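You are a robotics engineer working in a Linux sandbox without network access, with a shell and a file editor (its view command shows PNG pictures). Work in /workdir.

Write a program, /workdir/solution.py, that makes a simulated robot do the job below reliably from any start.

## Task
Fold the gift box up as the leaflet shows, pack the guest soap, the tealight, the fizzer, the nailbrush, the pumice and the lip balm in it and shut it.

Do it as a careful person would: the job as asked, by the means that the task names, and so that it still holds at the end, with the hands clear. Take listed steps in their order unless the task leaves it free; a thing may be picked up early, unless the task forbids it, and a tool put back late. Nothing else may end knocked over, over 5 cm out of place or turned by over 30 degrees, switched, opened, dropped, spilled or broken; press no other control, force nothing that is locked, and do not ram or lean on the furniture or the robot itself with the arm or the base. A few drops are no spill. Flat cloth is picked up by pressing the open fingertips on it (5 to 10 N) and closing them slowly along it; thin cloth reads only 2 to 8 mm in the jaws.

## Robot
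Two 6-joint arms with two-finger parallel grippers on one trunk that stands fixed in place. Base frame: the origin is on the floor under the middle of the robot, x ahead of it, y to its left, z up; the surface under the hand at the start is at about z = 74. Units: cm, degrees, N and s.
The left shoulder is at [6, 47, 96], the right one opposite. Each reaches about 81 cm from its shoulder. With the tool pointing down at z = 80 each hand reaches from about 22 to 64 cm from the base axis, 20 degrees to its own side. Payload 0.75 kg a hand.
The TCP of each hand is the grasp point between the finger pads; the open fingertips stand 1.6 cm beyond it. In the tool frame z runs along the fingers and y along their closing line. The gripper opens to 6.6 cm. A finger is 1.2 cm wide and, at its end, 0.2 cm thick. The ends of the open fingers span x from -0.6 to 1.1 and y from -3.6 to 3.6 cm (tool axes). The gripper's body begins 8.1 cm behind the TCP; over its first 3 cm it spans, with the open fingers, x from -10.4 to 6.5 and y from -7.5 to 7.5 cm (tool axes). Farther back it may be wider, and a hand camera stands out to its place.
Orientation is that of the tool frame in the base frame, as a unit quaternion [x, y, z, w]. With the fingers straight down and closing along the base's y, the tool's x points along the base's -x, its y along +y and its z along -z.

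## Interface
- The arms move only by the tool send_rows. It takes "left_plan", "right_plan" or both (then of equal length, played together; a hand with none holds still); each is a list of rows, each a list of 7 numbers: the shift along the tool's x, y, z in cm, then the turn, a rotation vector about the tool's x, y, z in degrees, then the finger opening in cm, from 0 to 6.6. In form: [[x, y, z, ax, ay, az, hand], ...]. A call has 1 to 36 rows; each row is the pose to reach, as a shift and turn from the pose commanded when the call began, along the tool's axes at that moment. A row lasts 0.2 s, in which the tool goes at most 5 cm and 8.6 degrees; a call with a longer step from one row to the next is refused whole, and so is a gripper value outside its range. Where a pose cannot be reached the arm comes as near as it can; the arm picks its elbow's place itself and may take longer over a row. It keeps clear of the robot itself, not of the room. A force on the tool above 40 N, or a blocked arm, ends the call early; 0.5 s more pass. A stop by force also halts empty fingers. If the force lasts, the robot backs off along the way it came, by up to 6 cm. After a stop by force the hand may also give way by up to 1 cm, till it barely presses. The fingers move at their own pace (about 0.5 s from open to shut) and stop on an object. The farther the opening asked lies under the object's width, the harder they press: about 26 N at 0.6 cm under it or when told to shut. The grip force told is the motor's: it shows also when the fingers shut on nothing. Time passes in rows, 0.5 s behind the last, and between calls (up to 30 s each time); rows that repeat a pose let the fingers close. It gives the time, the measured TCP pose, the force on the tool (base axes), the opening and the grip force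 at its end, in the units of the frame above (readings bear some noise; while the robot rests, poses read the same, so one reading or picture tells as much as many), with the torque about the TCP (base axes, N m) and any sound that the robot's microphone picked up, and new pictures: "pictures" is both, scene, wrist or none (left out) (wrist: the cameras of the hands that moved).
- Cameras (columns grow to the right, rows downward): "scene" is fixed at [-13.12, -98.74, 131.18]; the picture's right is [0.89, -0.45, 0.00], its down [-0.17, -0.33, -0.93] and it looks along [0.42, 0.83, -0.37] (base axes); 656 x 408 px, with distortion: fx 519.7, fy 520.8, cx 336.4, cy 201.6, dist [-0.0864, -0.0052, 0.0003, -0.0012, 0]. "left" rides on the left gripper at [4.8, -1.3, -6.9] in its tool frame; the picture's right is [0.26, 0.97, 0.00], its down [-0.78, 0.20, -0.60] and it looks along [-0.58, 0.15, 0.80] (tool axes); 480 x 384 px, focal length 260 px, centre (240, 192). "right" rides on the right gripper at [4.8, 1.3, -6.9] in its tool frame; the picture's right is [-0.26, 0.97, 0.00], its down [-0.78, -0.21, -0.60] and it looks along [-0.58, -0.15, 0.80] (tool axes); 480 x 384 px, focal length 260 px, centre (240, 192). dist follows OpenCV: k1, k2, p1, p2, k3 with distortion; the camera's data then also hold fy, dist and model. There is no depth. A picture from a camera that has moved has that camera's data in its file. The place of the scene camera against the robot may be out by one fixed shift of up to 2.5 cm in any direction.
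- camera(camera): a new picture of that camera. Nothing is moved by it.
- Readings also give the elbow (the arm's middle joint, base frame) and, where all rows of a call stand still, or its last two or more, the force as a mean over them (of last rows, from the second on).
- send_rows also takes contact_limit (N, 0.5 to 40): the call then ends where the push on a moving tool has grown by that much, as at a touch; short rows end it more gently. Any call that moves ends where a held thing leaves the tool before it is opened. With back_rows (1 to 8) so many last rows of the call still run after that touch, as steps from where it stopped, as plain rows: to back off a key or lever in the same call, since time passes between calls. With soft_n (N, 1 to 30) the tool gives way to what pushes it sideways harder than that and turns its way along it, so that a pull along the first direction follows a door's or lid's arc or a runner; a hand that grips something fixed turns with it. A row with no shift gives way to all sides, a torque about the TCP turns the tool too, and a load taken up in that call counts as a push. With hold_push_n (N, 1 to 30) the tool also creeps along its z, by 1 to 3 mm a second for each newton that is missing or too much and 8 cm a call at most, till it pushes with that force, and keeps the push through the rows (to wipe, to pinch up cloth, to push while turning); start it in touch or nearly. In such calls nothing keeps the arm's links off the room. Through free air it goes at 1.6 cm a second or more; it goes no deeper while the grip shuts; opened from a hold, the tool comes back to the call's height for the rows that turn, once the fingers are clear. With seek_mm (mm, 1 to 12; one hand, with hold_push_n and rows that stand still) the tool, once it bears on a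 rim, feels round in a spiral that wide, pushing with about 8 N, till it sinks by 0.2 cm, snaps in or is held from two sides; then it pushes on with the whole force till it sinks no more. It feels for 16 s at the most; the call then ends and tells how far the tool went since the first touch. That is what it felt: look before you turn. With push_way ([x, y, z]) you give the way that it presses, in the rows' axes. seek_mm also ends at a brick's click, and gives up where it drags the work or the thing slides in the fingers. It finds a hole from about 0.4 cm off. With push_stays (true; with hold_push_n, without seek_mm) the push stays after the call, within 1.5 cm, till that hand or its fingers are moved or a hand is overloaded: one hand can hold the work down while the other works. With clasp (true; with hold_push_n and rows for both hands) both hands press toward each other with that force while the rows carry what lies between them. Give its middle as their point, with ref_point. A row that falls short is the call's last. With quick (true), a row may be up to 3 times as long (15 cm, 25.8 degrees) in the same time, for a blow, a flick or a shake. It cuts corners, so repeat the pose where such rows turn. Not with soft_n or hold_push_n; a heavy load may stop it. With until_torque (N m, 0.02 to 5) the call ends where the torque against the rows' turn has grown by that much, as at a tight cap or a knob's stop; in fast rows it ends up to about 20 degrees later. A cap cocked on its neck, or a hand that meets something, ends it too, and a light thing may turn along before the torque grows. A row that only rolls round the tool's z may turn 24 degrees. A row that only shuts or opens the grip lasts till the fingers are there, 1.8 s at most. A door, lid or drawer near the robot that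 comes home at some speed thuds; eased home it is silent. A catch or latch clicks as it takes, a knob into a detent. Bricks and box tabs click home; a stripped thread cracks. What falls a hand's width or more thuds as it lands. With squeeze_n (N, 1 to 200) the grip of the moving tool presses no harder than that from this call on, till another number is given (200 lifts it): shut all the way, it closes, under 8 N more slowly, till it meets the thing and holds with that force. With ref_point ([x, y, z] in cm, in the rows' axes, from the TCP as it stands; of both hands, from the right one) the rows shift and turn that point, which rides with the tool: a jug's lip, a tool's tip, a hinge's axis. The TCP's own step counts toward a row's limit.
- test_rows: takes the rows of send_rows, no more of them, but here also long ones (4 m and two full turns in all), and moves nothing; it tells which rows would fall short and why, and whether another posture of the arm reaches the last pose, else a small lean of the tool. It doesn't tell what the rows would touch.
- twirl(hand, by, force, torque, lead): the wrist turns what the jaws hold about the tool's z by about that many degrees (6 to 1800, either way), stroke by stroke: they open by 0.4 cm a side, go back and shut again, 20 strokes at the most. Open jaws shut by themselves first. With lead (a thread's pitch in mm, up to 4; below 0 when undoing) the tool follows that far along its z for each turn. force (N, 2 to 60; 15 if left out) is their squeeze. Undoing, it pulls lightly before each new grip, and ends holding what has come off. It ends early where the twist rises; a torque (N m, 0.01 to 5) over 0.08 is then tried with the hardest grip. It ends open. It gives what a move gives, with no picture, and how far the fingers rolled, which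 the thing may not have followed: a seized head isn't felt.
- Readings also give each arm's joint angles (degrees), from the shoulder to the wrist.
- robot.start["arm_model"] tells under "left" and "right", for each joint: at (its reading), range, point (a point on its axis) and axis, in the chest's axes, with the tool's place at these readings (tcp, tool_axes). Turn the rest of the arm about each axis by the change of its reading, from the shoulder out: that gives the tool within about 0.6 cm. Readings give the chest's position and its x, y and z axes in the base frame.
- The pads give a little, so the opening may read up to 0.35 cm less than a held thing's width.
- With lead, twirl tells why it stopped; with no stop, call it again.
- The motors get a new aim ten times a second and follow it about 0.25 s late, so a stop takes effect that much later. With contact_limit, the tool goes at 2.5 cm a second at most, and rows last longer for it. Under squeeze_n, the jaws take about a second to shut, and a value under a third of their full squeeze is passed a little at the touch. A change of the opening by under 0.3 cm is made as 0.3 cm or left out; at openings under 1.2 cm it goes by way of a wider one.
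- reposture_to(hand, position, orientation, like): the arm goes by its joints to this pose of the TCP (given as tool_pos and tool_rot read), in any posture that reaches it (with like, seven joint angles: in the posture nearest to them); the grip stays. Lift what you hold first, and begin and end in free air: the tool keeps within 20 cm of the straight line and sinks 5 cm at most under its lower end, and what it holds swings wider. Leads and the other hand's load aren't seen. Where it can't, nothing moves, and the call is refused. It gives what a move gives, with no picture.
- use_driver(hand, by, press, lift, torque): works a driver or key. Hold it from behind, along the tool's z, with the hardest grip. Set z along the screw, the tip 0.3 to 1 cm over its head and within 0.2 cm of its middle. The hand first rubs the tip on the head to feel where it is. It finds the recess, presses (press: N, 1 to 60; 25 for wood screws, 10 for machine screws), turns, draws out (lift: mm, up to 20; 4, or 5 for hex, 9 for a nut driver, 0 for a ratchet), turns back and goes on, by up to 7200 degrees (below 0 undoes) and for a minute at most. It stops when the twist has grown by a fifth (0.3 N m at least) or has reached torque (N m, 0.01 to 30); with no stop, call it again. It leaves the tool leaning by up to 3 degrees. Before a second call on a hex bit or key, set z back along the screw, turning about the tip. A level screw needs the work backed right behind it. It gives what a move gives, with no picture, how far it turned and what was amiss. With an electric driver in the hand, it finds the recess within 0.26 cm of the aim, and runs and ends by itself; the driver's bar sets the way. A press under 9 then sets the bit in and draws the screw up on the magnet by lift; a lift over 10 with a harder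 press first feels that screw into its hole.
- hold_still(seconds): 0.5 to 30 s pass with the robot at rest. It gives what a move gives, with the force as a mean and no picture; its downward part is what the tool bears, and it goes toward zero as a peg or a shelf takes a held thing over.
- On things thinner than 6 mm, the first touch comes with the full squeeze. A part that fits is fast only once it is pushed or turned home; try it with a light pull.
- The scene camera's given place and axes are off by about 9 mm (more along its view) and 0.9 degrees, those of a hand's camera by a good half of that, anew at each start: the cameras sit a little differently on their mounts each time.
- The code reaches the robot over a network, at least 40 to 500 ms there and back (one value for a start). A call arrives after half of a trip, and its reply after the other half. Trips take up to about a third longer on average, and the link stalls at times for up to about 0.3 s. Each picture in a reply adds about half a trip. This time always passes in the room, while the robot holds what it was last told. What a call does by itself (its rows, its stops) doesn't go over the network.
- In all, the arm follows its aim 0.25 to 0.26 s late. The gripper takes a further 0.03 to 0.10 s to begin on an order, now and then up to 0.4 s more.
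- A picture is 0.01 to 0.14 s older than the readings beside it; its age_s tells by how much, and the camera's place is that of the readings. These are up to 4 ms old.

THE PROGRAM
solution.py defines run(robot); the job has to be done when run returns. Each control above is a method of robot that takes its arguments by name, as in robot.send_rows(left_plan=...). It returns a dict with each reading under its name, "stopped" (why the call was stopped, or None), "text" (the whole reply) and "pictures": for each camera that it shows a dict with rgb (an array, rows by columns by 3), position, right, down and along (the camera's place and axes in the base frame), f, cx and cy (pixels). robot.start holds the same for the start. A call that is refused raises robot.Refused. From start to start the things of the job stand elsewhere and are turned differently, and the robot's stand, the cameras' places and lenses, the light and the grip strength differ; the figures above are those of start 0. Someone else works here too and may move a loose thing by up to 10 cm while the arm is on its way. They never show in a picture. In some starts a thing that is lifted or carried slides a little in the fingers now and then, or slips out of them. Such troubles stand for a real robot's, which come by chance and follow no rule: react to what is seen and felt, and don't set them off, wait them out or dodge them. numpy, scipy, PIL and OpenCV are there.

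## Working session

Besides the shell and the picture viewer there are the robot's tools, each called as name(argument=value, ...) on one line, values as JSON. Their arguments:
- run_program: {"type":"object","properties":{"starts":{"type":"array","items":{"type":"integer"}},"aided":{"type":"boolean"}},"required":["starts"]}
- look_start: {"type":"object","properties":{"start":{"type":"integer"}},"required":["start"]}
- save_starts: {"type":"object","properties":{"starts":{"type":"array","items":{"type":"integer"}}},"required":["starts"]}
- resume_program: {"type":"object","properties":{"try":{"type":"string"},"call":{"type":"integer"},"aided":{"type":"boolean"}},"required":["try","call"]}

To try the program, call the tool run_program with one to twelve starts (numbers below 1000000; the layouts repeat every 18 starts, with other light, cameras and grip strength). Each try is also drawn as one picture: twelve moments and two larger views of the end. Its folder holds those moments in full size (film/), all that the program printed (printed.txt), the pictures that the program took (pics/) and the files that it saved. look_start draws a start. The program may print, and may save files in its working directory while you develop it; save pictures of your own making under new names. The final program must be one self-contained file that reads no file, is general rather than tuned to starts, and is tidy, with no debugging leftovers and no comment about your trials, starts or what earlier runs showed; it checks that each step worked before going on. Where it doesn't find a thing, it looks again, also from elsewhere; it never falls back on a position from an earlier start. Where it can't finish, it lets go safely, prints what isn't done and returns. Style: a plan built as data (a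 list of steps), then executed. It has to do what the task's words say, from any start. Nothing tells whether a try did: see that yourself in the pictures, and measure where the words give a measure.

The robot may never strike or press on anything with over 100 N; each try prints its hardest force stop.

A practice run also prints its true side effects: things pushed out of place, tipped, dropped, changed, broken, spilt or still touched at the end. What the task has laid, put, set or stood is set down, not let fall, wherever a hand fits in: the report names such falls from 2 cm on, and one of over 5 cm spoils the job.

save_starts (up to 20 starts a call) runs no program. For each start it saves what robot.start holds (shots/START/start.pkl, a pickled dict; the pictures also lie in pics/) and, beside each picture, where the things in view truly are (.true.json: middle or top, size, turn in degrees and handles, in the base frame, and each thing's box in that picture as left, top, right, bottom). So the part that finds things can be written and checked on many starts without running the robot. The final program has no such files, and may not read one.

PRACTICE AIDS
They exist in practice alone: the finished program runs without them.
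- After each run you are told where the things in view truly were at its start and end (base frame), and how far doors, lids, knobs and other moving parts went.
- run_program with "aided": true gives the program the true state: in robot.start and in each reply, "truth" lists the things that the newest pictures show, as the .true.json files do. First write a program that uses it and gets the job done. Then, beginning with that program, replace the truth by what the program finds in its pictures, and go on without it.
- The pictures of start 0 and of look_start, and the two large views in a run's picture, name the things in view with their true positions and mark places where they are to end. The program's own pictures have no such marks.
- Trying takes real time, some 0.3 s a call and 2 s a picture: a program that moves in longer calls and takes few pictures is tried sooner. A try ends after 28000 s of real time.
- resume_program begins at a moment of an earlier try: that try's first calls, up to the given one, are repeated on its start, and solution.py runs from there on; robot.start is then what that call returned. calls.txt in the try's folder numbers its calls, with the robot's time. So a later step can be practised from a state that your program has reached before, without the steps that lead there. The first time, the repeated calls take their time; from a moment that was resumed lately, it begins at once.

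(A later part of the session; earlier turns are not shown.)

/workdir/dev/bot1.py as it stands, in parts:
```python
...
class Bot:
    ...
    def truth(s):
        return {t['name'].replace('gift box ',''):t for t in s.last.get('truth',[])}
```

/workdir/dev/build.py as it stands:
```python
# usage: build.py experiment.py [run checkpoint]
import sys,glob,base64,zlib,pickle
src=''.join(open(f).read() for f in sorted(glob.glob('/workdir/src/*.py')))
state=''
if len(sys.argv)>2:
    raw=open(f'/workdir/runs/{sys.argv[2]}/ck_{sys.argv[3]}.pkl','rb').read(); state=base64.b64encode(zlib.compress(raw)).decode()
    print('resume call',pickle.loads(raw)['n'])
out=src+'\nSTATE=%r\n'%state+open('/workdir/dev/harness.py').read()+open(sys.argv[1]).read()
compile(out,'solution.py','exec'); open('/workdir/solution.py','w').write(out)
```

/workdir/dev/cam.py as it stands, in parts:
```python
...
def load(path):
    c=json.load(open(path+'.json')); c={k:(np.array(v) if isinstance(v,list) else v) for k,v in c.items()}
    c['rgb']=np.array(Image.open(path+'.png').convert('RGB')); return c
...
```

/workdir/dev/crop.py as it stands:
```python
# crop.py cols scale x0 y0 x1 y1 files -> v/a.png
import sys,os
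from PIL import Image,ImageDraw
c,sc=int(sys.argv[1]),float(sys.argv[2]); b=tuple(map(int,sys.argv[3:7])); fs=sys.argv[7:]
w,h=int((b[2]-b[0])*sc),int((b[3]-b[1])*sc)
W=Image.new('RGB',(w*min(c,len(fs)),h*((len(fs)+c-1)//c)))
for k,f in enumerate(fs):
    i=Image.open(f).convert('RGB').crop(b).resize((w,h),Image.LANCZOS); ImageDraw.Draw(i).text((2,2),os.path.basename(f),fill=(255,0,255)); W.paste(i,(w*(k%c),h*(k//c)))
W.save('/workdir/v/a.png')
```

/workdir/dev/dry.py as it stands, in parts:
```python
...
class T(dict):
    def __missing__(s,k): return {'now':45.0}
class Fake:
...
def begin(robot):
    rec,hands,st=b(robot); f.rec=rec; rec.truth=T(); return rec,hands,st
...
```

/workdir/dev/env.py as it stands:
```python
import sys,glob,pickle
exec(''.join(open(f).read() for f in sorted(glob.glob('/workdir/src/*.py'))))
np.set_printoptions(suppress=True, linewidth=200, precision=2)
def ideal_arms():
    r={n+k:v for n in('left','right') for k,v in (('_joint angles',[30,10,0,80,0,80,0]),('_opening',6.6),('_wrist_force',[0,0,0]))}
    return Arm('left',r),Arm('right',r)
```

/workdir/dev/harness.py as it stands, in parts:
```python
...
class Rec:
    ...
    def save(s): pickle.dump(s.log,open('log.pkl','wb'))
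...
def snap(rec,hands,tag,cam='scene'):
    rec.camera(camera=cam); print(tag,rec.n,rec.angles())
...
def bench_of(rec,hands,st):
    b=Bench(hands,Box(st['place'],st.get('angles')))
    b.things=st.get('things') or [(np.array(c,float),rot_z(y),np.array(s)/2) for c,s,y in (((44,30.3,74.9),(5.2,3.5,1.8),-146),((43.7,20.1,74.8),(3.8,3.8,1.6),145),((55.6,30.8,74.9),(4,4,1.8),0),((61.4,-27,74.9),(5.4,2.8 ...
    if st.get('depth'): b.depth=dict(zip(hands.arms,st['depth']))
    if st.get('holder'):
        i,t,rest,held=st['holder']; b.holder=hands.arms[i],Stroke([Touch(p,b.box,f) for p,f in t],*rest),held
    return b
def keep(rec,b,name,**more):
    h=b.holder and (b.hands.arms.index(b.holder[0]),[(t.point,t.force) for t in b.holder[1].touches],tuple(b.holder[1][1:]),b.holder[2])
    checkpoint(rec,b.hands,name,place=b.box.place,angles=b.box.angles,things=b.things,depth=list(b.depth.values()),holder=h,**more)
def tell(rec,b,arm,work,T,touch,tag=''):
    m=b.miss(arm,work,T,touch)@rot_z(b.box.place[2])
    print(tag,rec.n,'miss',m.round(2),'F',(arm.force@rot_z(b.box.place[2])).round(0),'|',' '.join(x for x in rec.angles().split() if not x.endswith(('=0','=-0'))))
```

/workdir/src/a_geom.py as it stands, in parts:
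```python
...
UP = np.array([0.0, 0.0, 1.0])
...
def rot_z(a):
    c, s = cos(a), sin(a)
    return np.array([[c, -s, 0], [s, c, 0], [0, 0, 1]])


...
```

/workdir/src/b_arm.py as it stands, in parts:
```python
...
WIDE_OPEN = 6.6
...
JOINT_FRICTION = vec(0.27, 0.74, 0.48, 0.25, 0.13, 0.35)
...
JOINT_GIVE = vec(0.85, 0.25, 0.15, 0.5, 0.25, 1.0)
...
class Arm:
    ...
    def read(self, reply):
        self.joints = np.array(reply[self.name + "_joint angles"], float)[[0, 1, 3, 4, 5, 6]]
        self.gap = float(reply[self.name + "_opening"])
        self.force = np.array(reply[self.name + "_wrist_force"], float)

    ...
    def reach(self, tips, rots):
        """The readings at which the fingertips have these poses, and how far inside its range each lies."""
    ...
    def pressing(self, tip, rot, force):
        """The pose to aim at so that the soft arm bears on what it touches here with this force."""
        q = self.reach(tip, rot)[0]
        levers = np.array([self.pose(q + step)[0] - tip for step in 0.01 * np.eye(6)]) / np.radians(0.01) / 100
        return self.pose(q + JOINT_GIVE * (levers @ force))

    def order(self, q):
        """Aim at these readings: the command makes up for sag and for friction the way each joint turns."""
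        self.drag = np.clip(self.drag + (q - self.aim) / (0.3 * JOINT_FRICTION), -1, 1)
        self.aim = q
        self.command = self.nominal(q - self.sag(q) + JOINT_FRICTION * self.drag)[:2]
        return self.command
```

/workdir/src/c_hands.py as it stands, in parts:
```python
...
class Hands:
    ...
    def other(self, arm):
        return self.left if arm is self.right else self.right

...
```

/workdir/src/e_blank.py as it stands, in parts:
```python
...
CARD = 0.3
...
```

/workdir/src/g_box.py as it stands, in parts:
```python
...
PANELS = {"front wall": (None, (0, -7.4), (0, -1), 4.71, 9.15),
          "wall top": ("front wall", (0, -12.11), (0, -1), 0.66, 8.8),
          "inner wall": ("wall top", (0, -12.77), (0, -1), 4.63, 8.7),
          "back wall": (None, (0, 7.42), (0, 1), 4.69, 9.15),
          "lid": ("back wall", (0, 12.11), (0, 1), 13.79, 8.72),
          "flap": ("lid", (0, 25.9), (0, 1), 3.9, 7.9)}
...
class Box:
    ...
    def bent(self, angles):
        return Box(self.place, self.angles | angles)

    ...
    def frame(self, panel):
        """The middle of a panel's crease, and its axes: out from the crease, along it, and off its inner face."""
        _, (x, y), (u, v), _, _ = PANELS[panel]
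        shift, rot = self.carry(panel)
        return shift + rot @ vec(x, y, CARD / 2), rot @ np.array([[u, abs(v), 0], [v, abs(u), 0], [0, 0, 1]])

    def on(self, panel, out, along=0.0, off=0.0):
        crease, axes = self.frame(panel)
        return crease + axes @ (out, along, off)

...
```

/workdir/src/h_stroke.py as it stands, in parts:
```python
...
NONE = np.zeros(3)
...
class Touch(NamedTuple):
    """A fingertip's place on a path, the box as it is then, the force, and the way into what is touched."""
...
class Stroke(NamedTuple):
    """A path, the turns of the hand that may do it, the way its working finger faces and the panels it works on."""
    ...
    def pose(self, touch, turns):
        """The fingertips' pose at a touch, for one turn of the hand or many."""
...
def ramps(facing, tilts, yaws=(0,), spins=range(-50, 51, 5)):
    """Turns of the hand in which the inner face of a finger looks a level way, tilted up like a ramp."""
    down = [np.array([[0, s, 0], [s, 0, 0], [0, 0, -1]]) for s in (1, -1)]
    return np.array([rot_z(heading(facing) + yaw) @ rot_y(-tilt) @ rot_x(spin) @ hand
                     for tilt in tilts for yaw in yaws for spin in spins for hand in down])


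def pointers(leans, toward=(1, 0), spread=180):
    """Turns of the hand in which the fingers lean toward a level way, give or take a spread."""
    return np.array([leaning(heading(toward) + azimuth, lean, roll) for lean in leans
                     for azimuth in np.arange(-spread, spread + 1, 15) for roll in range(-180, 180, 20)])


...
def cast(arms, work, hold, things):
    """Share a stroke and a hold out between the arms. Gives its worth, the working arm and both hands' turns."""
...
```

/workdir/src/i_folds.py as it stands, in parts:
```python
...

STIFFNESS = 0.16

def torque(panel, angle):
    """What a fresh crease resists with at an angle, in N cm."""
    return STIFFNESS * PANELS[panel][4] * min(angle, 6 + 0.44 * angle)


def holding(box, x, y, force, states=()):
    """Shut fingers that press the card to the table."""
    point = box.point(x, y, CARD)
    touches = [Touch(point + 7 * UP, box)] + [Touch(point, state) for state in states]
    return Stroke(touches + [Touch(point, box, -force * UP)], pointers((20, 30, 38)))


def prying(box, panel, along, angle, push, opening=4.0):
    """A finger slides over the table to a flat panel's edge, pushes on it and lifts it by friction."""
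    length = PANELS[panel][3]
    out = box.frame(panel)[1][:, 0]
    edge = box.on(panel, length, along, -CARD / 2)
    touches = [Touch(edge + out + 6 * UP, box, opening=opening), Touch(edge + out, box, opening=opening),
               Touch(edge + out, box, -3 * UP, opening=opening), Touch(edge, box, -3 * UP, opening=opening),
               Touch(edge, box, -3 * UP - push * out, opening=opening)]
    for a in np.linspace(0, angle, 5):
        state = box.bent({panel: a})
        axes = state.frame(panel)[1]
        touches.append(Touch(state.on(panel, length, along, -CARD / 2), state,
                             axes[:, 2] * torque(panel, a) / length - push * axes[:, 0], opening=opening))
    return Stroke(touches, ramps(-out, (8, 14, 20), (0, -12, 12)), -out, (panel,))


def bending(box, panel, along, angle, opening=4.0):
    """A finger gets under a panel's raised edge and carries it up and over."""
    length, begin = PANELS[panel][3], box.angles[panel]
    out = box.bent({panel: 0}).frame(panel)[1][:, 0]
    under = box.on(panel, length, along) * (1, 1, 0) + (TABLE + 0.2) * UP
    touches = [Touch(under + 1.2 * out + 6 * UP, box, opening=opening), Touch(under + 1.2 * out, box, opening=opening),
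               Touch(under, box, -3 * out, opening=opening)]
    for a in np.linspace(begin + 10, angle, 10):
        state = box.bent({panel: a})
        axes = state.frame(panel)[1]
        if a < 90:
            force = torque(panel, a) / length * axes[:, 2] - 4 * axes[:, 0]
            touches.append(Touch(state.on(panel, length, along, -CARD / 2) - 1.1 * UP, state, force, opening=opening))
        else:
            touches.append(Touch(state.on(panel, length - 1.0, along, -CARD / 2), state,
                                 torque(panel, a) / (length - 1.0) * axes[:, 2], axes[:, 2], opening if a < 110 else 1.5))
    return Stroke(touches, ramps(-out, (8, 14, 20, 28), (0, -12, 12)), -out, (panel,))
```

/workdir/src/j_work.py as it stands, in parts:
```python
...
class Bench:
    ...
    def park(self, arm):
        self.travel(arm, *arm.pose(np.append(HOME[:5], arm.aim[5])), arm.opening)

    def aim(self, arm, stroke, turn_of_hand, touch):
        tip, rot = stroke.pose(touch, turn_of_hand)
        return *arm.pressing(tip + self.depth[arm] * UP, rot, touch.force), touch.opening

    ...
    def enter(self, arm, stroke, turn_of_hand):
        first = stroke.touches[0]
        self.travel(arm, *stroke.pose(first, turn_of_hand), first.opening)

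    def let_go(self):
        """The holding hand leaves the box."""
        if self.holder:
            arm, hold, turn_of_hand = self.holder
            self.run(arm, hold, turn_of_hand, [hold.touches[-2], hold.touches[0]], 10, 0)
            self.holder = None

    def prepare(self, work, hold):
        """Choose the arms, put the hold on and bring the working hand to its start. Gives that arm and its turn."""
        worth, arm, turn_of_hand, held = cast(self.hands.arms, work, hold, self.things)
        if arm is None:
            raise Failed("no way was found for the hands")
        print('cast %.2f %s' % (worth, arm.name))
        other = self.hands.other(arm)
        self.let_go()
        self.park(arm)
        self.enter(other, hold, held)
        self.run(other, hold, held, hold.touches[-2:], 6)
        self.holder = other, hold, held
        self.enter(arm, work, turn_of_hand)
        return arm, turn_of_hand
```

```bash
cd /workdir; cat > dev/lg.py <<'EOF'
# lg.py run arm first last : tip pose, dq, drag per call
exec(open('/workdir/dev/env.py').read())
log=pickle.load(open('runs/%s/log.pkl'%sys.argv[1],'rb')); arms={a.name:a for a in ideal_arms()}
for name in sys.argv[2].split(','):
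  a=arms[name]
  for e in log:
    if int(sys.argv[3])<=e['n']<=int(sys.argv[4]) and e['call']=='send_rows':
        d=e['arms'][name]; a.calibration=d['cal']; a.read(e['reply'])
        print(name[0],e['n'],'t%.1f'%e['reply']['time'],'tip',a.pose()[0].round(2),'q',a.joints.round(1),'dq',(a.joints-d['aim']).round(1),'drag',d['drag'].round(1),'F',a.force.round(0))
EOF
python3 dev/lg.py 025_start2 right 12 17;  python3 dev/lg.py 025_start2 left 14 26
```

```text
r 12 t39.8 tip [44.37 -4.79 74.46] q [39.4 45.  86.1 39.9 31.  21.3] dq [ 0.  -2.7 -1.2  0.4  0.5  0.8] drag [ 0.7  1.  -1.   1.  -1.  -1. ] F [-11. -11.  29.]
r 13 t44.3 tip [44.35 -4.69 74.42] q [39.5 45.1 86.  39.9 30.9 21.2] dq [ 0.1 -2.6 -1.3  0.4  0.4  0.7] drag [ 0.7  1.  -1.   1.  -1.  -1. ] F [-10. -10.  29.]
r 14 t46.8 tip [44.44 -4.64 74.48] q [39.5 45.1 85.9 39.9 30.8 21.2] dq [ 0.1 -2.6 -1.4  0.4  0.3  0.7] drag [ 0.7  1.  -1.   1.  -1.  -1. ] F [-9. -9. 28.]
r 15 t49.6 tip [44.45 -4.62 74.47] q [39.5 45.1 86.  40.3 30.6 20.4] dq [-2.5 -2.9 -1.6  0.6 -0.3 -0.1] drag [ 1.   1.   0.8  1.   1.  -1. ] F [ -1. -10.  26.]
r 16 t51.5 tip [44.45 -4.62 74.47] q [39.5 45.1 86.  40.3 30.6 20.4] dq [-2.6 -2.9 -1.6  0.6 -0.3 -0.1] drag [ 1.   1.   0.9  1.   1.  -1. ] F [ 2. -9. 28.]
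r 17 t53.0 tip [44.43 -4.65 74.43] q [39.5 45.1 86.1 40.3 30.5 20.4] dq [-2.7 -2.9 -1.5  0.6 -0.4 -0.1] drag [ 1.   1.   0.9  1.   1.  -1. ] F [ 6. -4. 28.]
l 14 t46.8 tip [31.42 -3.14 74.69] q [ 61.8  44.3  83.7  12.6  31.  -43.6] dq [ 0.2 -0.9  0.2  0.1  0.3 -0.2] drag [ 1.   1.   1.   0.7  0.3 -1. ] F [-4.  9. 14.]
l 15 t49.6 tip [33.75 -2.75 74.71] q [ 59.4  45.4  81.5  13.   32.  -44.7] dq [ 2.4 -0.6  0.   0.7  0.3 -0.2] drag [-1.   1.  -1.  -0.6  1.  -1. ] F [-14.  10.   8.]
l 16 t51.5 tip [33.84 -2.65 75.33] q [ 59.3  44.7  81.4  12.5  33.  -44.1] dq [2.5 0.6 0.3 0.4 0.5 0.1] drag [-1. -1. -1. -1.  1.  1.] F [-4. -5. -8.]
l 17 t53.0 tip [37.   -1.22 76.63] q [ 55.9  43.4  81.3  12.1  33.4 -44.1] dq [-0.6 -0.2  0.4  0.3 -0.  -0. ] drag [-1. -1. -1. -1.  1.  1.] F [-1.  1. -6.]
l 18 t55.7 tip [30.49 -2.91 76.02] q [ 62.7  41.7  85.8  11.6  31.3 -41.7] dq [ 0.   0.2 -0.2 -0.   0.2 -0.1] drag [ 1. -1.  1. -1. -1.  1.] F [  6. -10.  -6.]
l 19 t58.9 tip [33.87 -2.62 74.75] q [ 59.3  45.4  81.3  12.5  32.5 -44.3] dq [ 3.5 -0.6 -0.1  0.3  0.9  0.2] drag [-1.  1. -1. -1.  1. -1.] F [-17.  10.  11.]
l 20 t60.8 tip [33.89 -2.58 75.35] q [ 59.2  44.7  81.3  12.5  33.3 -43.8] dq [3.6 0.7 0.3 0.6 0.6 0.4] drag [-1. -1. -1. -1.  1.  1.] F [-9. -1. -8.]
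l 21 t62.3 tip [37.23 -1.13 76.65] q [ 55.7  43.5  81.   11.8  33.7 -43.8] dq [ 0.3 -0.   0.3  0.2  0.1  0.2] drag [-1. -1. -1. -1.  1.  1.] F [ 1.  1. -5.]
l 22 t63.7 tip [38.14 -0.71 77.16] q [ 54.7  43.1  80.7  11.7  34.2 -43.8] dq [-0.4 -0.1  0.5  0.3 -0.4  0.2] drag [-1. -1. -1. -1.  1.  1.] F [-1.  1. -5.]
l 23 t66.8 tip [30.82 -2.84 76.73] q [ 62.4  41.   85.5  11.1  32.3 -41.5] dq [ 0.   0.1  0.1 -0.3  0.   0.1] drag [ 1. -1.  1. -1. -1.  1.] F [  7. -11.  -6.]
l 24 t70.5 tip [33.9  -2.49 74.68] q [ 59.2  45.4  81.4  12.5  32.6 -44.3] dq [ 4.6 -0.6  0.1  0.5  1.1  0.2] drag [-1.  1. -1. -1.  1. -1.] F [-20.  12.  13.]
l 25 t72.3 tip [33.95 -2.39 75.42] q [ 59.   44.6  81.2  12.5  34.  -43.8] dq [4.6 0.8 0.3 0.9 1.1 0.3] drag [-1. -1. -1. -1.  1.  1.] F [-12.  -1.  -8.]
l 26 t73.9 tip [39.28  0.13 76.91] q [ 53.4  43.4  80.6  11.2  34.2 -43.8] dq [-0.7 -0.   0.2 -0.2  0.1  0.2] drag [-1. -1. -1. -1.  1.  1.] F [ 2.  2. -5.]
```

```bash
cd /workdir; ls runs/025_start2/film runs/025_start2; cat runs/025_start2/calls.txt | cut -c1-100 | sed -n 8,16p; f=($(ls runs/025_start2/film/*)); python3 dev/crop.py 3 0.7 0 0 640 480 ${f[@]:0:9}
```

```text
runs/025_start2:
calls.txt
ck_land.pkl
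ck_pried.pkl
film
film.png
log.pkl
pics
printed.txt
solution.py

runs/025_start2/film:
00_26s.png
01_40s.png
02_47s.png
03_51s.png
04_56s.png
05_61s.png
06_62s.png
07_67s.png
08_72s.png
09_75s.png
10_77s.png
11_81s.png
8 25.8 s send_rows
9 29.6 s send_rows
10 33.0 s send_rows
11 36.7 s send_rows
12 39.8 s send_rows
13 44.3 s send_rows
14 46.8 s send_rows
15 49.6 s send_rows
16 51.5 s send_rows
```

View /workdir/v/a.png

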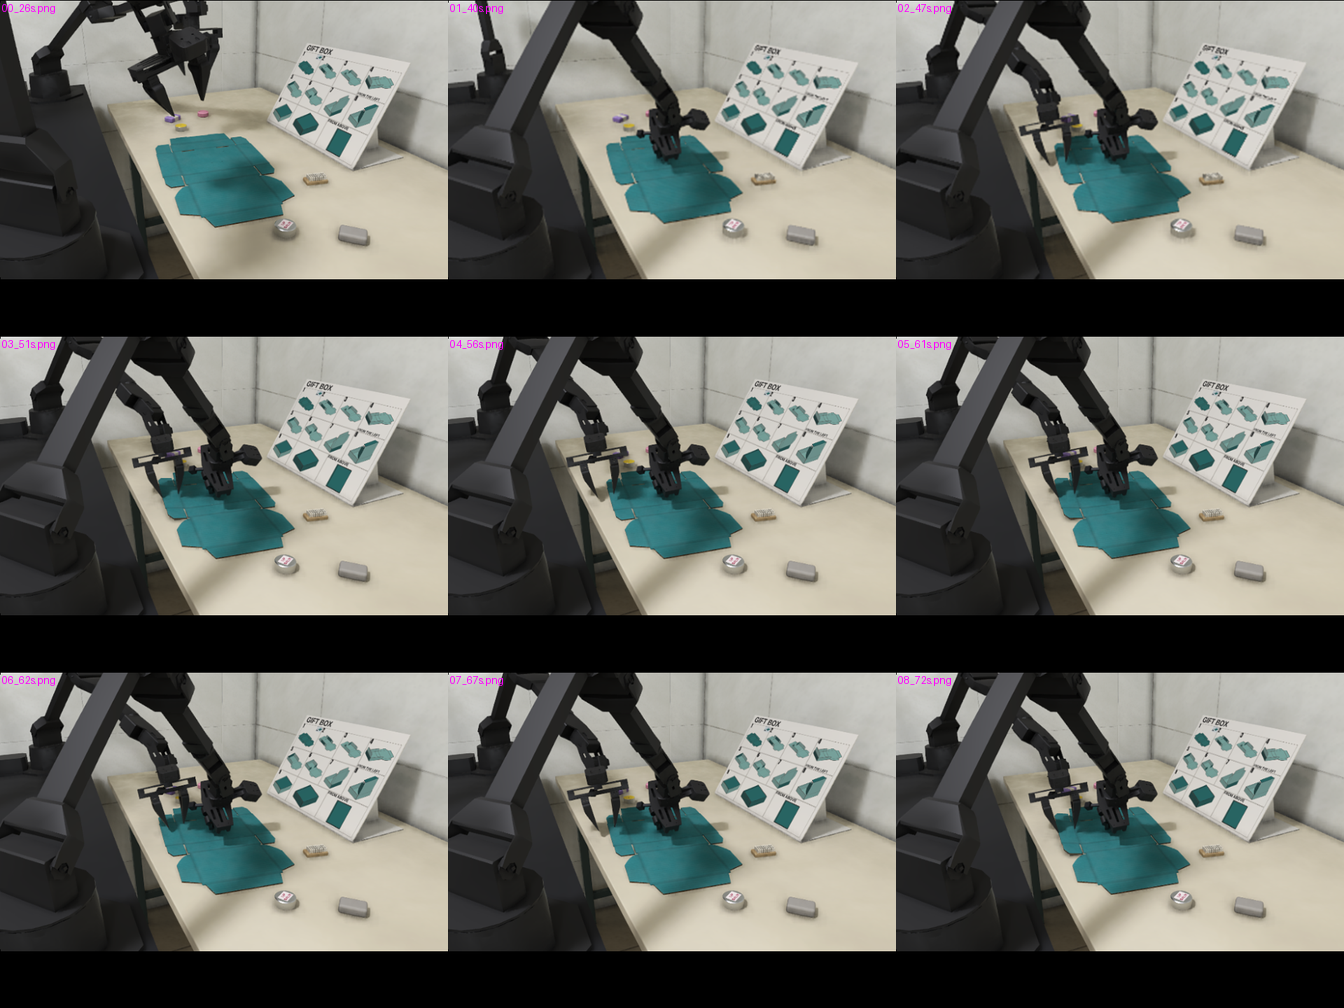

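```bash
cd /workdir; python3 dev/lg.py 022_start2 right 11 12; python3 dev/lg.py 025_start2 right 11 12; cat > exp/e14.py <<'EOF'
def run(robot):
    rec,hands,st=begin(robot); b=bench_of(rec,hands,st)
    try:
        p='right side'
        w=prying(b.box,p,0,45,15); out=-w.facing; t=w.touches; w=w._replace(turns=ramps(-out,(3,)))
        w=w._replace(touches=[x._replace(opening=6.6) for x in t],turns=ramps(-out,(5,))); t=w.touches
        hold=holding(b.box,0,0,20)
        worth,arm,T,held=cast(hands.arms,w,hold,b.things); o=hands.other(arm); print(worth,(rot_z(b.box.place[2]).T@T).round(2))
        b.park(arm); b.enter(o,hold,held); snap(rec,hands,'hover')
        x=hold.touches[-1]
        for tag,y in (('near',x._replace(force=NONE,point=x.point+0.7*UP)),('5',x._replace(force=-5*UP)),('20',x)):
            b.run(o,hold,held,[y],pictures='scene'); tell(rec,b,o,hold,held,y,tag)
        b.holder=o,hold,held
        b.box.place+=np.r_[np.array(rec.truth['gift box']['centre'][:2])-(44.0,-4.9),0]
        b.enter(arm,w,T); b.depth[arm]=0.2
        keep(rec,b,'hover',T=T)
        def A(a,N,down=0,r=4.74):
            s=b.box.bent({p:a}); ax=s.frame(p)[1]
            return t[3]._replace(point=s.on(p,r,0,-0.15),force=ax[:,2]*torque(p,a)/4.74-N*ax[:,0]-down*UP)
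        for N,D,angles in ((12,20,(12,20,28)),(20,20,(12,20,28))):
            b.run(arm,w,T,[A(0,0,r=5.7)._replace(point=A(0,0,r=5.7).point+UP),A(0,0,r=5.7),A(0,0,2,5.7),A(0,7,2)],pictures='scene'); tell(rec,b,arm,w,T,A(0,N),'edge')
            b.run(arm,w,T,[A(0,7,D),A(0,N,D)],pictures='both'); tell(rec,b,arm,w,T,A(0,N),'press')
            for a in angles:
                b.run(arm,w,T,[A(0,N,2)]*(a==12)+[A(a,N)],pictures='scene'); tell(rec,b,arm,w,T,A(a,N),' lift %d'%a)
            e=A(a,0)
            b.run(arm,w,T,[e._replace(force=NONE),e._replace(force=NONE,point=e.point+2.5*out)],pictures='scene'); print(' free',rec.angles())
            if rec.truth[p]['now']>5: break
        keep(rec,b,'pried',T=T)
    finally: rec.save()
EOF
python3 dev/build.py exp/e14.py 005_start2 survey && python3 dev/dry.py
```

```text
r 11 t37.6 tip [44.4  -4.84 81.49] q [39.5 36.7 86.  32.9 37.7  9. ] dq [-0.  -0.   0.1  0.4  0.1 -0.5] drag [ 1.  1. -1. -1.  1. -1.] F [-9. -6.  3.]
r 12 t40.7 tip [44.43 -4.88 74.61] q [39.4 44.7 86.3 40.1 30.8  0.6] dq [-0.1 -3.  -0.8  0.9  0.1 -0.4] drag [ 0.7  1.   1.  -1.   1.  -0.8] F [-4. -5. 29.]
r 11 t36.7 tip [44.42 -4.85 81.49] q [39.4 36.7 86.1 32.8 37.7 29. ] dq [ 0.  -0.   0.   0.   0.3 -0.1] drag [ 1.  1. -1. -1.  1. -1.] F [-8. -6.  2.]
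r 12 t39.8 tip [44.37 -4.79 74.46] q [39.4 45.  86.1 39.9 31.  21.3] dq [ 0.  -2.7 -1.2  0.4  0.5  0.8] drag [ 0.7  1.  -1.   1.  -1.  -1. ] F [-11. -11.  29.]
resume call 9
Traceback (most recent call last):
  File "/workdir/dev/dry.py", line 29, in <module>
    with contextlib.redirect_stdout(io.StringIO()): g['run'](f)
                                                    ~~~~~~~~^^^
  File "/workdir/solution.py", line 1042, in run
    b.box.place+=np.r_[np.array(rec.truth['gift box']['centre'][:2])-(44.0,-4.9),0]
                                ~~~~~~~~~~~~~~~~~~~~~^^^^^^^^^^
KeyError: 'centre'

left min [ 25.  -5.  90.   0.  61. 152.] max [ 32.  25. 100.  49.  80. 152.] step [1. 4. 1. 6. 2. 0.]
right min [ 14.  -4.  87.  53.  30. 126.] max [ 35.  50. 130.  65.  43. 142.] step [3. 6. 6. 2. 2. 1.]
```

```bash
cd /workdir; sed -i "s/return {'now':45.0}/return {'now':45.0,'centre':[44,-4.9,74.1],'yaw':172.0}/" dev/dry.py; python3 dev/dry.py
```

```text
dry ok, 25 s
left min [ 25.  -5.  80.   0.  29. -56.] max [ 59.  49. 100.  49.  80. 152.] step [ 2.  4.  2.  6.  2. 11.]
right min [ 14.  -4.  87.  53.  30. 126.] max [ 39.  50. 130.  65.  43. 142.] step [3. 6. 6. 2. 2. 1.]
```

resume_program(try="005_start2", call=9, aided=true)

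```text
start 2: the program ran to its end; ended at 79 s after 19 calls; force stops 0; side effects: gift box is still touched; picture: runs/026_start2/film.png
truly, at the start (base frame, cm): gift box middle [44.0, -4.9, 74.1], turned 172.0 degrees; guest soap middle [44.0, 30.3, 74.9], turned -146.0 degrees; gift box inside top [44.0, -5.1, 74.3], turned 172.0 degrees; tealight middle [43.7, 20.1, 74.8], turned 145.0 degrees; fizzer middle [55.6, 30.8, 74.9], turned -121.0 degrees; nailbrush middle [61.4, -27.0, 74.9], turned 167.0 degrees; pumice middle [54.0, -47.4, 74.9], turned -47.0 degrees; lip balm middle [44.0, -40.2, 74.9], turned 29.0 degrees; gift box right front ear middle [34.0, 6.6, 74.1], turned to -0.0 degrees (shut 90.0, open 0.0); gift box inner wall middle [46.1, 10.0, 74.1], turned to 0.0 degrees (shut 90.0, open 0.0); gift box wall top middle [45.8, 7.4, 74.1], turned to -0.0 degrees (shut 90.0, open 0.0); gift box front wall middle [45.4, 4.8, 74.1], turned to -0.0 degrees (shut 90.0, open 0.0); gift box right back ear middle [31.3, -12.9, 74.1], turned to 0.0 degrees (shut 90.0, open 0.0); gift box right side middle [32.6, -3.3, 74.1], turned to 0.0 degrees (shut 90.0, open 0.0); gift box right lid wing middle [30.9, -22.6, 74.1], turned to 0.0 degrees (shut 90.0, open 0.0); gift box back wall middle [42.7, -14.6, 74.1], turned to -0.0 degrees (shut 90.0, open 0.0)
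truly, at the end (base frame, cm): gift box middle [43.8, -4.6, 74.1], turned 172.0 degrees; guest soap middle [44.0, 30.3, 74.9], turned -146.0 degrees; gift box inside top [43.7, -4.7, 74.3], turned 172.0 degrees; tealight middle [43.7, 20.1, 74.8], turned 145.0 degrees; fizzer middle [55.6, 30.8, 74.9], turned -121.0 degrees; nailbrush middle [61.4, -27.0, 74.9], turned 167.0 degrees; pumice middle [54.0, -47.4, 74.9], turned -47.0 degrees; lip balm middle [44.0, -40.2, 74.9], turned 29.0 degrees; gift box right side middle [32.4, -2.9, 74.3], turned to 4.6 degrees (shut 90.0, open 0.0); gift box back wall middle [42.4, -14.2, 74.1], turned to 0.0 degrees (shut 90.0, open 0.0); gift box right back ear middle [31.0, -12.5, 74.3], turned to 0.0 degrees (shut 90.0, open 0.0); gift box front wall middle [45.2, 5.1, 74.2], turned to 0.0 degrees (shut 90.0, open 0.0); gift box right front ear middle [33.8, 7.0, 74.3], turned to 0.0 degrees (shut 90.0, open 0.0); gift box left side middle [55.2, -6.2, 74.2], turned to 0.0 degrees (shut 90.0, open 0.0); gift box wall top middle [45.6, 7.8, 74.2], turned to -0.0 degrees (shut 90.0, open 0.0); gift box left back ear middle [53.8, -15.8, 74.2], turned to 0.0 degrees (shut 90.0, open 0.0)
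truly, parts that move: gift box right front ear turns from 90 (shut) to 0 (open) degrees: -0 at the start, -0 to -0 on the way, 0 at the end; gift box inner wall turns from 90 (shut) to 0 (open) degrees: 0 at the start, 0 to 0 on the way, -0 at the end; gift box wall top turns from 90 (shut) to 0 (open) degrees: -0 at the start, -0 to -0 on the way, -0 at the end; gift box front wall turns from 90 (shut) to 0 (open) degrees: -0 at the start, -0 to -0 on the way, 0 at the end; gift box right back ear turns from 90 (shut) to 0 (open) degrees: 0 at the start, 0 to 0 on the way, 0 at the end; gift box right side turns from 90 (shut) to 0 (open) degrees: 0 at the start, 0 to 16.7 on the way, 4.6 at the end; gift box right lid wing turns from 90 (shut) to 0 (open) degrees: 0 at the start, 0 to 0 on the way, 0 at the end; gift box back wall turns from 90 (shut) to 0 (open) degrees: -0 at the start, -0 to -0 on the way, 0 at the end
0.6462001258085778 [[-0.04 -1.   -0.08]
 [-0.91 -0.    0.42]
 [-0.42  0.09 -0.9 ]]
hover 12 BW=-0 FW=-0 LBE=0 LS=0 RBE=0 RFE=-0 RS=0 WT=-0 box [44.0, -4.9, 74.1] 172.0 tilt 0
near 13 miss [ 0.1  -0.2   0.12] F [6. 5. 5.] | box [44.0, -4.9, 74.1] 172.0 tilt 0
5 14 miss [ 0.07 -0.24  0.13] F [2. 3. 9.] | box [44.1, -4.9, 74.1] 172.0 tilt 0
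20 15 miss [-0.02 -0.18  0.13] F [ 4.  4. 24.] | box [44.1, -4.9, 74.1] 172.0 tilt 0
checkpoint hover call 16 t 46.9
edge 17 miss [-0.02 -0.3   0.11] F [14. -8. 10.] | box [44.1, -4.9, 74.1] 172.0 tilt 0
press 18 miss [-0.04 -0.35  0.03] F [20. -8. 23.] | box [44.1, -4.9, 74.1] 172.0 tilt 0
 lift 12 19 miss [ 0.05 -0.43 -0.44] F [13.  1. -8.] | RS=7 box [44.1, -4.8, 74.1] 172.0 tilt 0
 lift 20 20 miss [ 0.14 -0.45 -0.6 ] F [12.  3. -9.] | RS=12 box [44.1, -4.8, 74.1] 172.0 tilt 0
 lift 28 21 miss [ 0.24 -0.47 -0.81] F [12.  1. -9.] | RS=17 box [44.1, -4.8, 74.1] 172.0 tilt 0
 free BW=0 FW=0 LBE=0 LS=0 RBE=0 RFE=0 RS=3 WT=-0 box [44.2, -4.8, 74.1] 172.0 tilt 0
edge 23 miss [-0.09 -0.4   0.09] F [ 18. -11.   7.] | RS=3 box [44.2, -4.8, 74.1] 172.0 tilt 0
press 24 miss [-0.12 -0.51 -0.01] F [25. -4. 16.] | RS=3 box [44.2, -4.8, 74.1] 172.0 tilt 0
  !! 25 stopped in row 7 (left hand): the arm was blocked (hand on something outside); the commanded pose is now the measured one []
 lift 12 25 miss [-0.15 -0.41 -0.32] F [-3.  5.  2.] | RS=7 box [44.4, -4.7, 74.2] 172.0 tilt 0
 lift 20 26 miss [-7.26 -4.22  1.59] F [ 2. -1. -6.] | RS=5 box [42.8, -3.8, 74.1] 173.0 tilt 0
 lift 28 27 miss [-6.82 -4.33  1.11] F [ 2. -1. -5.] | RS=5 box [42.8, -3.8, 74.1] 173.0 tilt 0
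 free BW=0 FW=0 LBE=0 LS=0 RBE=0 RFE=0 RS=5 WT=-0 box [43.8, -4.6, 74.1] 172.0 tilt 0
checkpoint pried call 28 t 79.1
```

```bash
cd /workdir; python3 - <<'EOF'
s=open('/workdir/src/i_folds.py').read()
a=s.index('def holding'); b=s.index('def bending')
s=s[:a]+'''def holding(box, x, y, force, states=()):
    """Shut fingers that press the card to the table."""
    point = box.point(x, y, CARD)
    touches = [Touch(point + 7 * UP, box)] + [Touch(point + 0.7 * UP, state) for state in states]
    touches += [Touch(point + 0.7 * UP, box), Touch(point, box, -5 * UP), Touch(point, box, -force * UP)]
    return Stroke(touches, pointers((20, 30, 38)))


def prying(box, panel, along, angle, push, opening=WIDE_OPEN):
    """A finger slides up to a flat panel's edge, sinks its pad below it, pushes on it and lifts it."""
    length = PANELS[panel][3]
    out = box.frame(panel)[1][:, 0]
    edge = box.on(panel, length, along, -CARD / 2)
    touches = [Touch(edge + out + 6 * UP, box), Touch(edge + out + UP, box), Touch(edge + out, box, -2 * UP),
               Touch(edge, box, -2 * UP - 7 * out), Touch(edge, box, -20 * UP - 7 * out),
               Touch(edge, box, -20 * UP - push * out), Touch(edge, box, -2 * UP - push * out)]
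    for a in np.linspace(0, angle, 5)[1:]:
        state = box.bent({panel: a})
        axes = state.frame(panel)[1]
        touches.append(Touch(state.on(panel, length, along, -CARD / 2), state,
                             axes[:, 2] * torque(panel, a) / length - push * axes[:, 0]))
    touches = [touch._replace(opening=opening) for touch in touches]
    return Stroke(touches, ramps(-out, (5,)), -out, (panel,))


'''+s[b:]
s=s.replace('STIFFNESS = 0.16','STIFFNESS = 0.24').replace('def bending(box, panel, along, angle, opening=4.0)','def bending(box, panel, along, angle, opening=WIDE_OPEN)').replace('opening if a < 110 else 1.5','opening if a < 95 else 0.0')
open('/workdir/src/i_folds.py','w').write(s)
s=open('/workdir/src/j_work.py').read()
s=s.replace("self.run(other, hold, held, hold.touches[-2:], 6)","self.run(other, hold, held, hold.touches[-3:-2], 10)\n        self.run(other, hold, held, hold.touches[-2:], 3)")
s=s.replace("[hold.touches[-2], hold.touches[0]], 10, 0)","[hold.touches[-2], hold.touches[-3], hold.touches[0]], 8, 0)")
open('/workdir/src/j_work.py','w').write(s)
EOF
cat > exp/e15.py <<'EOF'
def run(robot):
    rec,hands,st=begin(robot); b=bench_of(rec,hands,st)
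    try:
        p='right side'
        w=prying(b.box,p,0,44,12); out=-w.facing; t=w.touches
        w2=bending(b.box.bent({p:18}),p,0,155)
        arm,T=b.prepare(w._replace(touches=t+w2.touches),holding(b.box,0,0,20)); b.depth[arm]=0.2
        keep(rec,b,'hover',T=T)
        b.run(arm,w,T,t[1:6],pictures='scene'); tell(rec,b,arm,w,T,t[5],'press')
        for k in (8,9,10):
            b.run(arm,w,T,t[6 if k==8 else k:k+1],pictures='scene'); tell(rec,b,arm,w,T,t[k],' lift %d'%t[k].box.angles[p])
        e=t[-1]
        b.run(arm,w,T,[e._replace(force=NONE),e._replace(force=NONE,point=e.point+2.5*out)],pictures='scene'); print(' free',rec.angles())
        b.box.angles[p]=rec.truth[p]['now']
        keep(rec,b,'pried',T=T)
        w=bending(b.box,p,0,155); t=w.touches
        b.run(arm,w,T,t[1:3],pictures='scene'); tell(rec,b,arm,w,T,t[2],'under')
        for k in (4,6,8,10,12):
            ok=b.run(arm,w,T,t[k-1:k+1],pictures='scene'); tell(rec,b,arm,w,T,t[k],' bend %d f %.0f'%(t[k].box.angles[p],np.linalg.norm(t[k].force)))
            if not ok: break
        if ok:
            b.run(arm,w,T,[x._replace(force=x.force*f,opening=0) for x,f in ((t[11],0.7),(t[10],0.45),(t[9],0.2),(t[8],0),(t[7],0))],pictures='scene'); print(' free',rec.angles())
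    finally: rec.save()
EOF
python3 dev/build.py exp/e15.py 005_start2 survey && python3 dev/dry.py
```

```text
resume call 9
dry ok, 39 s
left min [ 25.  -5.  72.   0.  28. 122.] max [ 58.  53. 100.  49.  80. 152.] step [3. 4. 3. 6. 4. 2.]
right min [13. -6. 85. 52. 30.  7.] max [ 42.  51. 132.  65.  44. 133.] step [ 2.  4.  4.  2.  1. 10.]
```

resume_program(try="005_start2", call=9, aided=true)

```text
start 2: the program ran to its end; ended at 74 s after 16 calls; force stops 1, the hardest at 40 N; side effects: gift box is still touched; picture: runs/027_start2/film.png
truly, at the start (base frame, cm): gift box middle [44.0, -4.9, 74.1], turned 172.0 degrees; guest soap middle [44.0, 30.3, 74.9], turned -146.0 degrees; gift box inside top [44.0, -5.1, 74.3], turned 172.0 degrees; tealight middle [43.7, 20.1, 74.8], turned 145.0 degrees; fizzer middle [55.6, 30.8, 74.9], turned -121.0 degrees; nailbrush middle [61.4, -27.0, 74.9], turned 167.0 degrees; pumice middle [54.0, -47.4, 74.9], turned -47.0 degrees; lip balm middle [44.0, -40.2, 74.9], turned 29.0 degrees; gift box right front ear middle [34.0, 6.6, 74.1], turned to -0.0 degrees (shut 90.0, open 0.0); gift box inner wall middle [46.1, 10.0, 74.1], turned to 0.0 degrees (shut 90.0, open 0.0); gift box wall top middle [45.8, 7.4, 74.1], turned to -0.0 degrees (shut 90.0, open 0.0); gift box front wall middle [45.4, 4.8, 74.1], turned to -0.0 degrees (shut 90.0, open 0.0); gift box right back ear middle [31.3, -12.9, 74.1], turned to 0.0 degrees (shut 90.0, open 0.0); gift box right side middle [32.6, -3.3, 74.1], turned to 0.0 degrees (shut 90.0, open 0.0); gift box right lid wing middle [30.9, -22.6, 74.1], turned to 0.0 degrees (shut 90.0, open 0.0); gift box back wall middle [42.7, -14.6, 74.1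], turned to -0.0 degrees (shut 90.0, open 0.0)
truly, at the end (base frame, cm): gift box middle [42.9, -3.7, 74.1], turned 172.0 degrees; guest soap middle [44.0, 30.3, 74.9], turned -146.0 degrees; gift box inside top [42.8, -3.9, 74.3], turned 172.0 degrees; tealight middle [43.7, 20.1, 74.8], turned 145.0 degrees; nailbrush middle [61.4, -27.0, 74.9], turned 167.0 degrees; pumice middle [54.0, -47.4, 74.9], turned -47.0 degrees; lip balm middle [44.0, -40.2, 74.9], turned 29.0 degrees; gift box front wall middle [44.2, 6.0, 74.2], turned to 0.1 degrees (shut 90.0, open 0.0); gift box wall top middle [44.6, 8.6, 74.2], turned to -0.0 degrees (shut 90.0, open 0.0); gift box back wall middle [41.5, -13.4, 74.2], turned to 0.0 degrees (shut 90.0, open 0.0); gift box inner wall middle [45.0, 11.3, 74.2], turned to -0.0 degrees (shut 90.0, open 0.0); gift box right side middle [32.6, -2.2, 76.2], turned to 59.7 degrees (shut 90.0, open 0.0); gift box left side middle [54.3, -5.3, 74.2], turned to 0.0 degrees (shut 90.0, open 0.0); gift box right front ear middle [34.0, 7.7, 76.2], turned to 0.0 degrees (shut 90.0, open 0.0); gift box left front ear middle [55.7, 4.6, 74.2], turned to 0.0 degrees (shut 90.0, open 0.0); gift box right back ear middle [31.3, -11.9, 76.2], turned to 0.0 degrees (shut 90.0, open 0.0)
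truly, parts that move: gift box right front ear turns from 90 (shut) to 0 (open) degrees: -0 at the start, -0 to -0 on the way, 0 at the end; gift box inner wall turns from 90 (shut) to 0 (open) degrees: 0 at the start, 0 to 0 on the way, -0 at the end; gift box wall top turns from 90 (shut) to 0 (open) degrees: -0 at the start, -0 to -0 on the way, -0 at the end; gift box front wall turns from 90 (shut) to 0 (open) degrees: -0 at the start, -0 to 0.1 on the way, 0.1 at the end; gift box right back ear turns from 90 (shut) to 0 (open) degrees: 0 at the start, 0 to 0 on the way, 0 at the end; gift box right side turns from 90 (shut) to 0 (open) degrees: 0 at the start, 0 to 83.5 on the way, 59.7 at the end; gift box right lid wing turns from 90 (shut) to 0 (open) degrees: 0 at the start, 0 to 0 on the way, 0 at the end; gift box back wall turns from 90 (shut) to 0 (open) degrees: -0 at the start, -0 to 0.1 on the way, 0 at the end
cast 0.55 left
checkpoint hover call 14 t 45.0
press 15 miss [-0.11 -0.3   0.13] F [ 20. -10.  22.] | box [44.1, -4.9, 74.1] 172.0 tilt 0
 lift 22 16 miss [-0.   -0.37 -0.36] F [12.  3. -7.] | RS=16 box [44.1, -4.9, 74.1] 172.0 tilt 0
 lift 33 17 miss [-0.18 -0.41  0.02] F [17. -2. -3.] | RS=32 box [44.1, -4.8, 74.1] 172.0 tilt 0
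 lift 44 18 miss [-5.69 -3.46  1.35] F [ 3. -5. -0.] | RS=31 box [44.1, -4.8, 74.1] 172.0 tilt 0
 free BW=0 FW=0 LBE=0 LS=0 RBE=0 RFE=0 RS=31 WT=-0 box [44.1, -4.8, 74.1] 172.0 tilt 0
checkpoint pried call 19 t 58.5
under 20 miss [-0.38 -0.39  0.03] F [ 8. -6.  4.] | RS=31 box [44.1, -4.8, 74.1] 172.0 tilt 0
 bend 53 f 11 21 miss [-2.46 -1.38  0.53] F [ 7. -1. -8.] | RS=84 box [44.1, -4.8, 74.1] 172.0 tilt 0
 bend 78 f 15 22 miss [-5.39 -3.87  0.63] F [10. -8.  2.] | RS=62 box [44.1, -4.8, 74.1] 171.0 tilt 0
 bend 104 f 24 23 miss [-7.34 -5.97  0.21] F [-13.   8.  -5.] | RS=60 box [43.0, -3.8, 74.1] 172.0 tilt 0
 bend 129 f 29 24 miss [-6.31 -6.75 -1.98] F [10. -8.  3.] | RS=60 box [42.8, -3.7, 74.1] 172.0 tilt 0
  !! 25 stopped in row 7 (left hand): the force on the tool passed its limit at 40 N (the readings are from after the stop); the commanded pose is now the measured one []
 bend 155 f 34 25 miss [-5.38 -6.16 -1.42] F [-0.  0.  1.] | RS=60 box [42.9, -3.7, 74.1] 172.0 tilt 0
```

```bash
cd /workdir; python3 - <<'EOF'
s=open('/workdir/src/i_folds.py').read()
s=s.replace('STIFFNESS = 0.24','STIFFNESS = 0.21').replace('min(angle, 6 + 0.44 * angle)','min(angle, 14 + 0.1 * angle)')
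s=s.replace("- 1.1 * UP","- 1.3 * UP").replace("length - 1.0","length - 1.2").replace("- 4 * axes[:, 0]","- 2 * axes[:, 0]")
open('/workdir/src/i_folds.py','w').write(s)
s=open('/workdir/src/b_arm.py').read()
s=s.replace('''        q = self.reach(tip, rot)[0]
        levers = np.array([self.pose(q + step)[0] - tip for step in 0.01 * np.eye(6)]) / np.radians(0.01) / 100
        return self.pose(q + JOINT_GIVE * (levers @ force))
''','''        q = self.reach(tip, rot)[0]
        return self.pose(q + self.give(q) @ force)

    def give(self, q):
        """How far each joint yields to a newton along each axis at the fingertips."""
        levers = np.array([self.pose(q + step)[0] for step in 0.01 * np.eye(6)]) - self.pose(q)[0]
        return JOINT_GIVE[:, None] * levers / np.radians(0.01) / 100

    def push(self):
        """The force that the fingertips bear on something with, from how far the joints are off their aim."""
        trust = 1 / (JOINT_FRICTION + 0.3)
        return np.linalg.lstsq(self.give(self.joints) * trust[:, None], (self.aim - self.joints) * trust, rcond=None)[0]
''')
open('/workdir/src/b_arm.py','w').write(s)
s=open('/workdir/dev/harness.py').read()
s=s.replace("'F',(arm.force@rot_z(b.box.place[2])).round(0)","'P',(arm.push()@rot_z(b.box.place[2])).round(1),'plan',(touch.force@rot_z(b.box.place[2])).round(1)")
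open('/workdir/dev/harness.py','w').write(s)
EOF
cat > exp/e16.py <<'EOF'
def run(robot):
    rec,hands,st=begin(robot); b=bench_of(rec,hands,st); T=st['T']; arm=hands.other(b.holder[0])
    try:
        p='right side'
        w=prying(b.box,p,0,38,12); out=-w.facing; t=w.touches
        b.run(arm,w,T,t[1:],pictures='scene'); tell(rec,b,arm,w,T,t[-1],'lift')
        e=t[-1]
        b.run(arm,w,T,[e._replace(force=NONE),e._replace(force=NONE,point=e.point+2.5*out)],pictures='scene'); print(' free',rec.angles())
        b.box.angles[p]=rec.truth[p]['now']
        w=bending(b.box,p,0,155); t=w.touches
        b.run(arm,w,T,t[1:3],pictures='scene'); tell(rec,b,arm,w,T,t[2],'under')
        for k in range(3,13):
            ok=b.run(arm,w,T,t[k:k+1],pictures='scene'); tell(rec,b,arm,w,T,t[k],' bend %d'%(t[k].box.angles[p]))
            if not ok: break
        if ok:
            b.run(arm,w,T,t[-1:],rest=12,pictures='scene'); tell(rec,b,arm,w,T,t[-1],' held')
            b.run(arm,w,T,[x._replace(force=x.force*f,opening=0) for x,f in ((t[11],0.7),(t[10],0.45),(t[9],0.2),(t[8],0),(t[7],0),(t[6],0))],pictures='scene'); print(' free',rec.angles())
            b.box.angles[p]=rec.truth[p]['now']
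            b.run(arm,w,T,[t[0]._replace(opening=0)])
            keep(rec,b,'side')
    finally: rec.save()
EOF
python3 dev/build.py exp/e16.py 027_start2 hover && python3 dev/dry.py
```

```text
resume call 14
dry ok, 30 s
left min [ 50.  36.  73.  21.  28. 122.] max [ 60.  50.  89.  26.  39. 129.] step [1. 2. 4. 1. 2. 1.]
right min [35. 51. 86. 59. 39.  7.] max [39. 51. 86. 59. 39.  7.] step [1. 0. 0. 0. 0. 0.]
```

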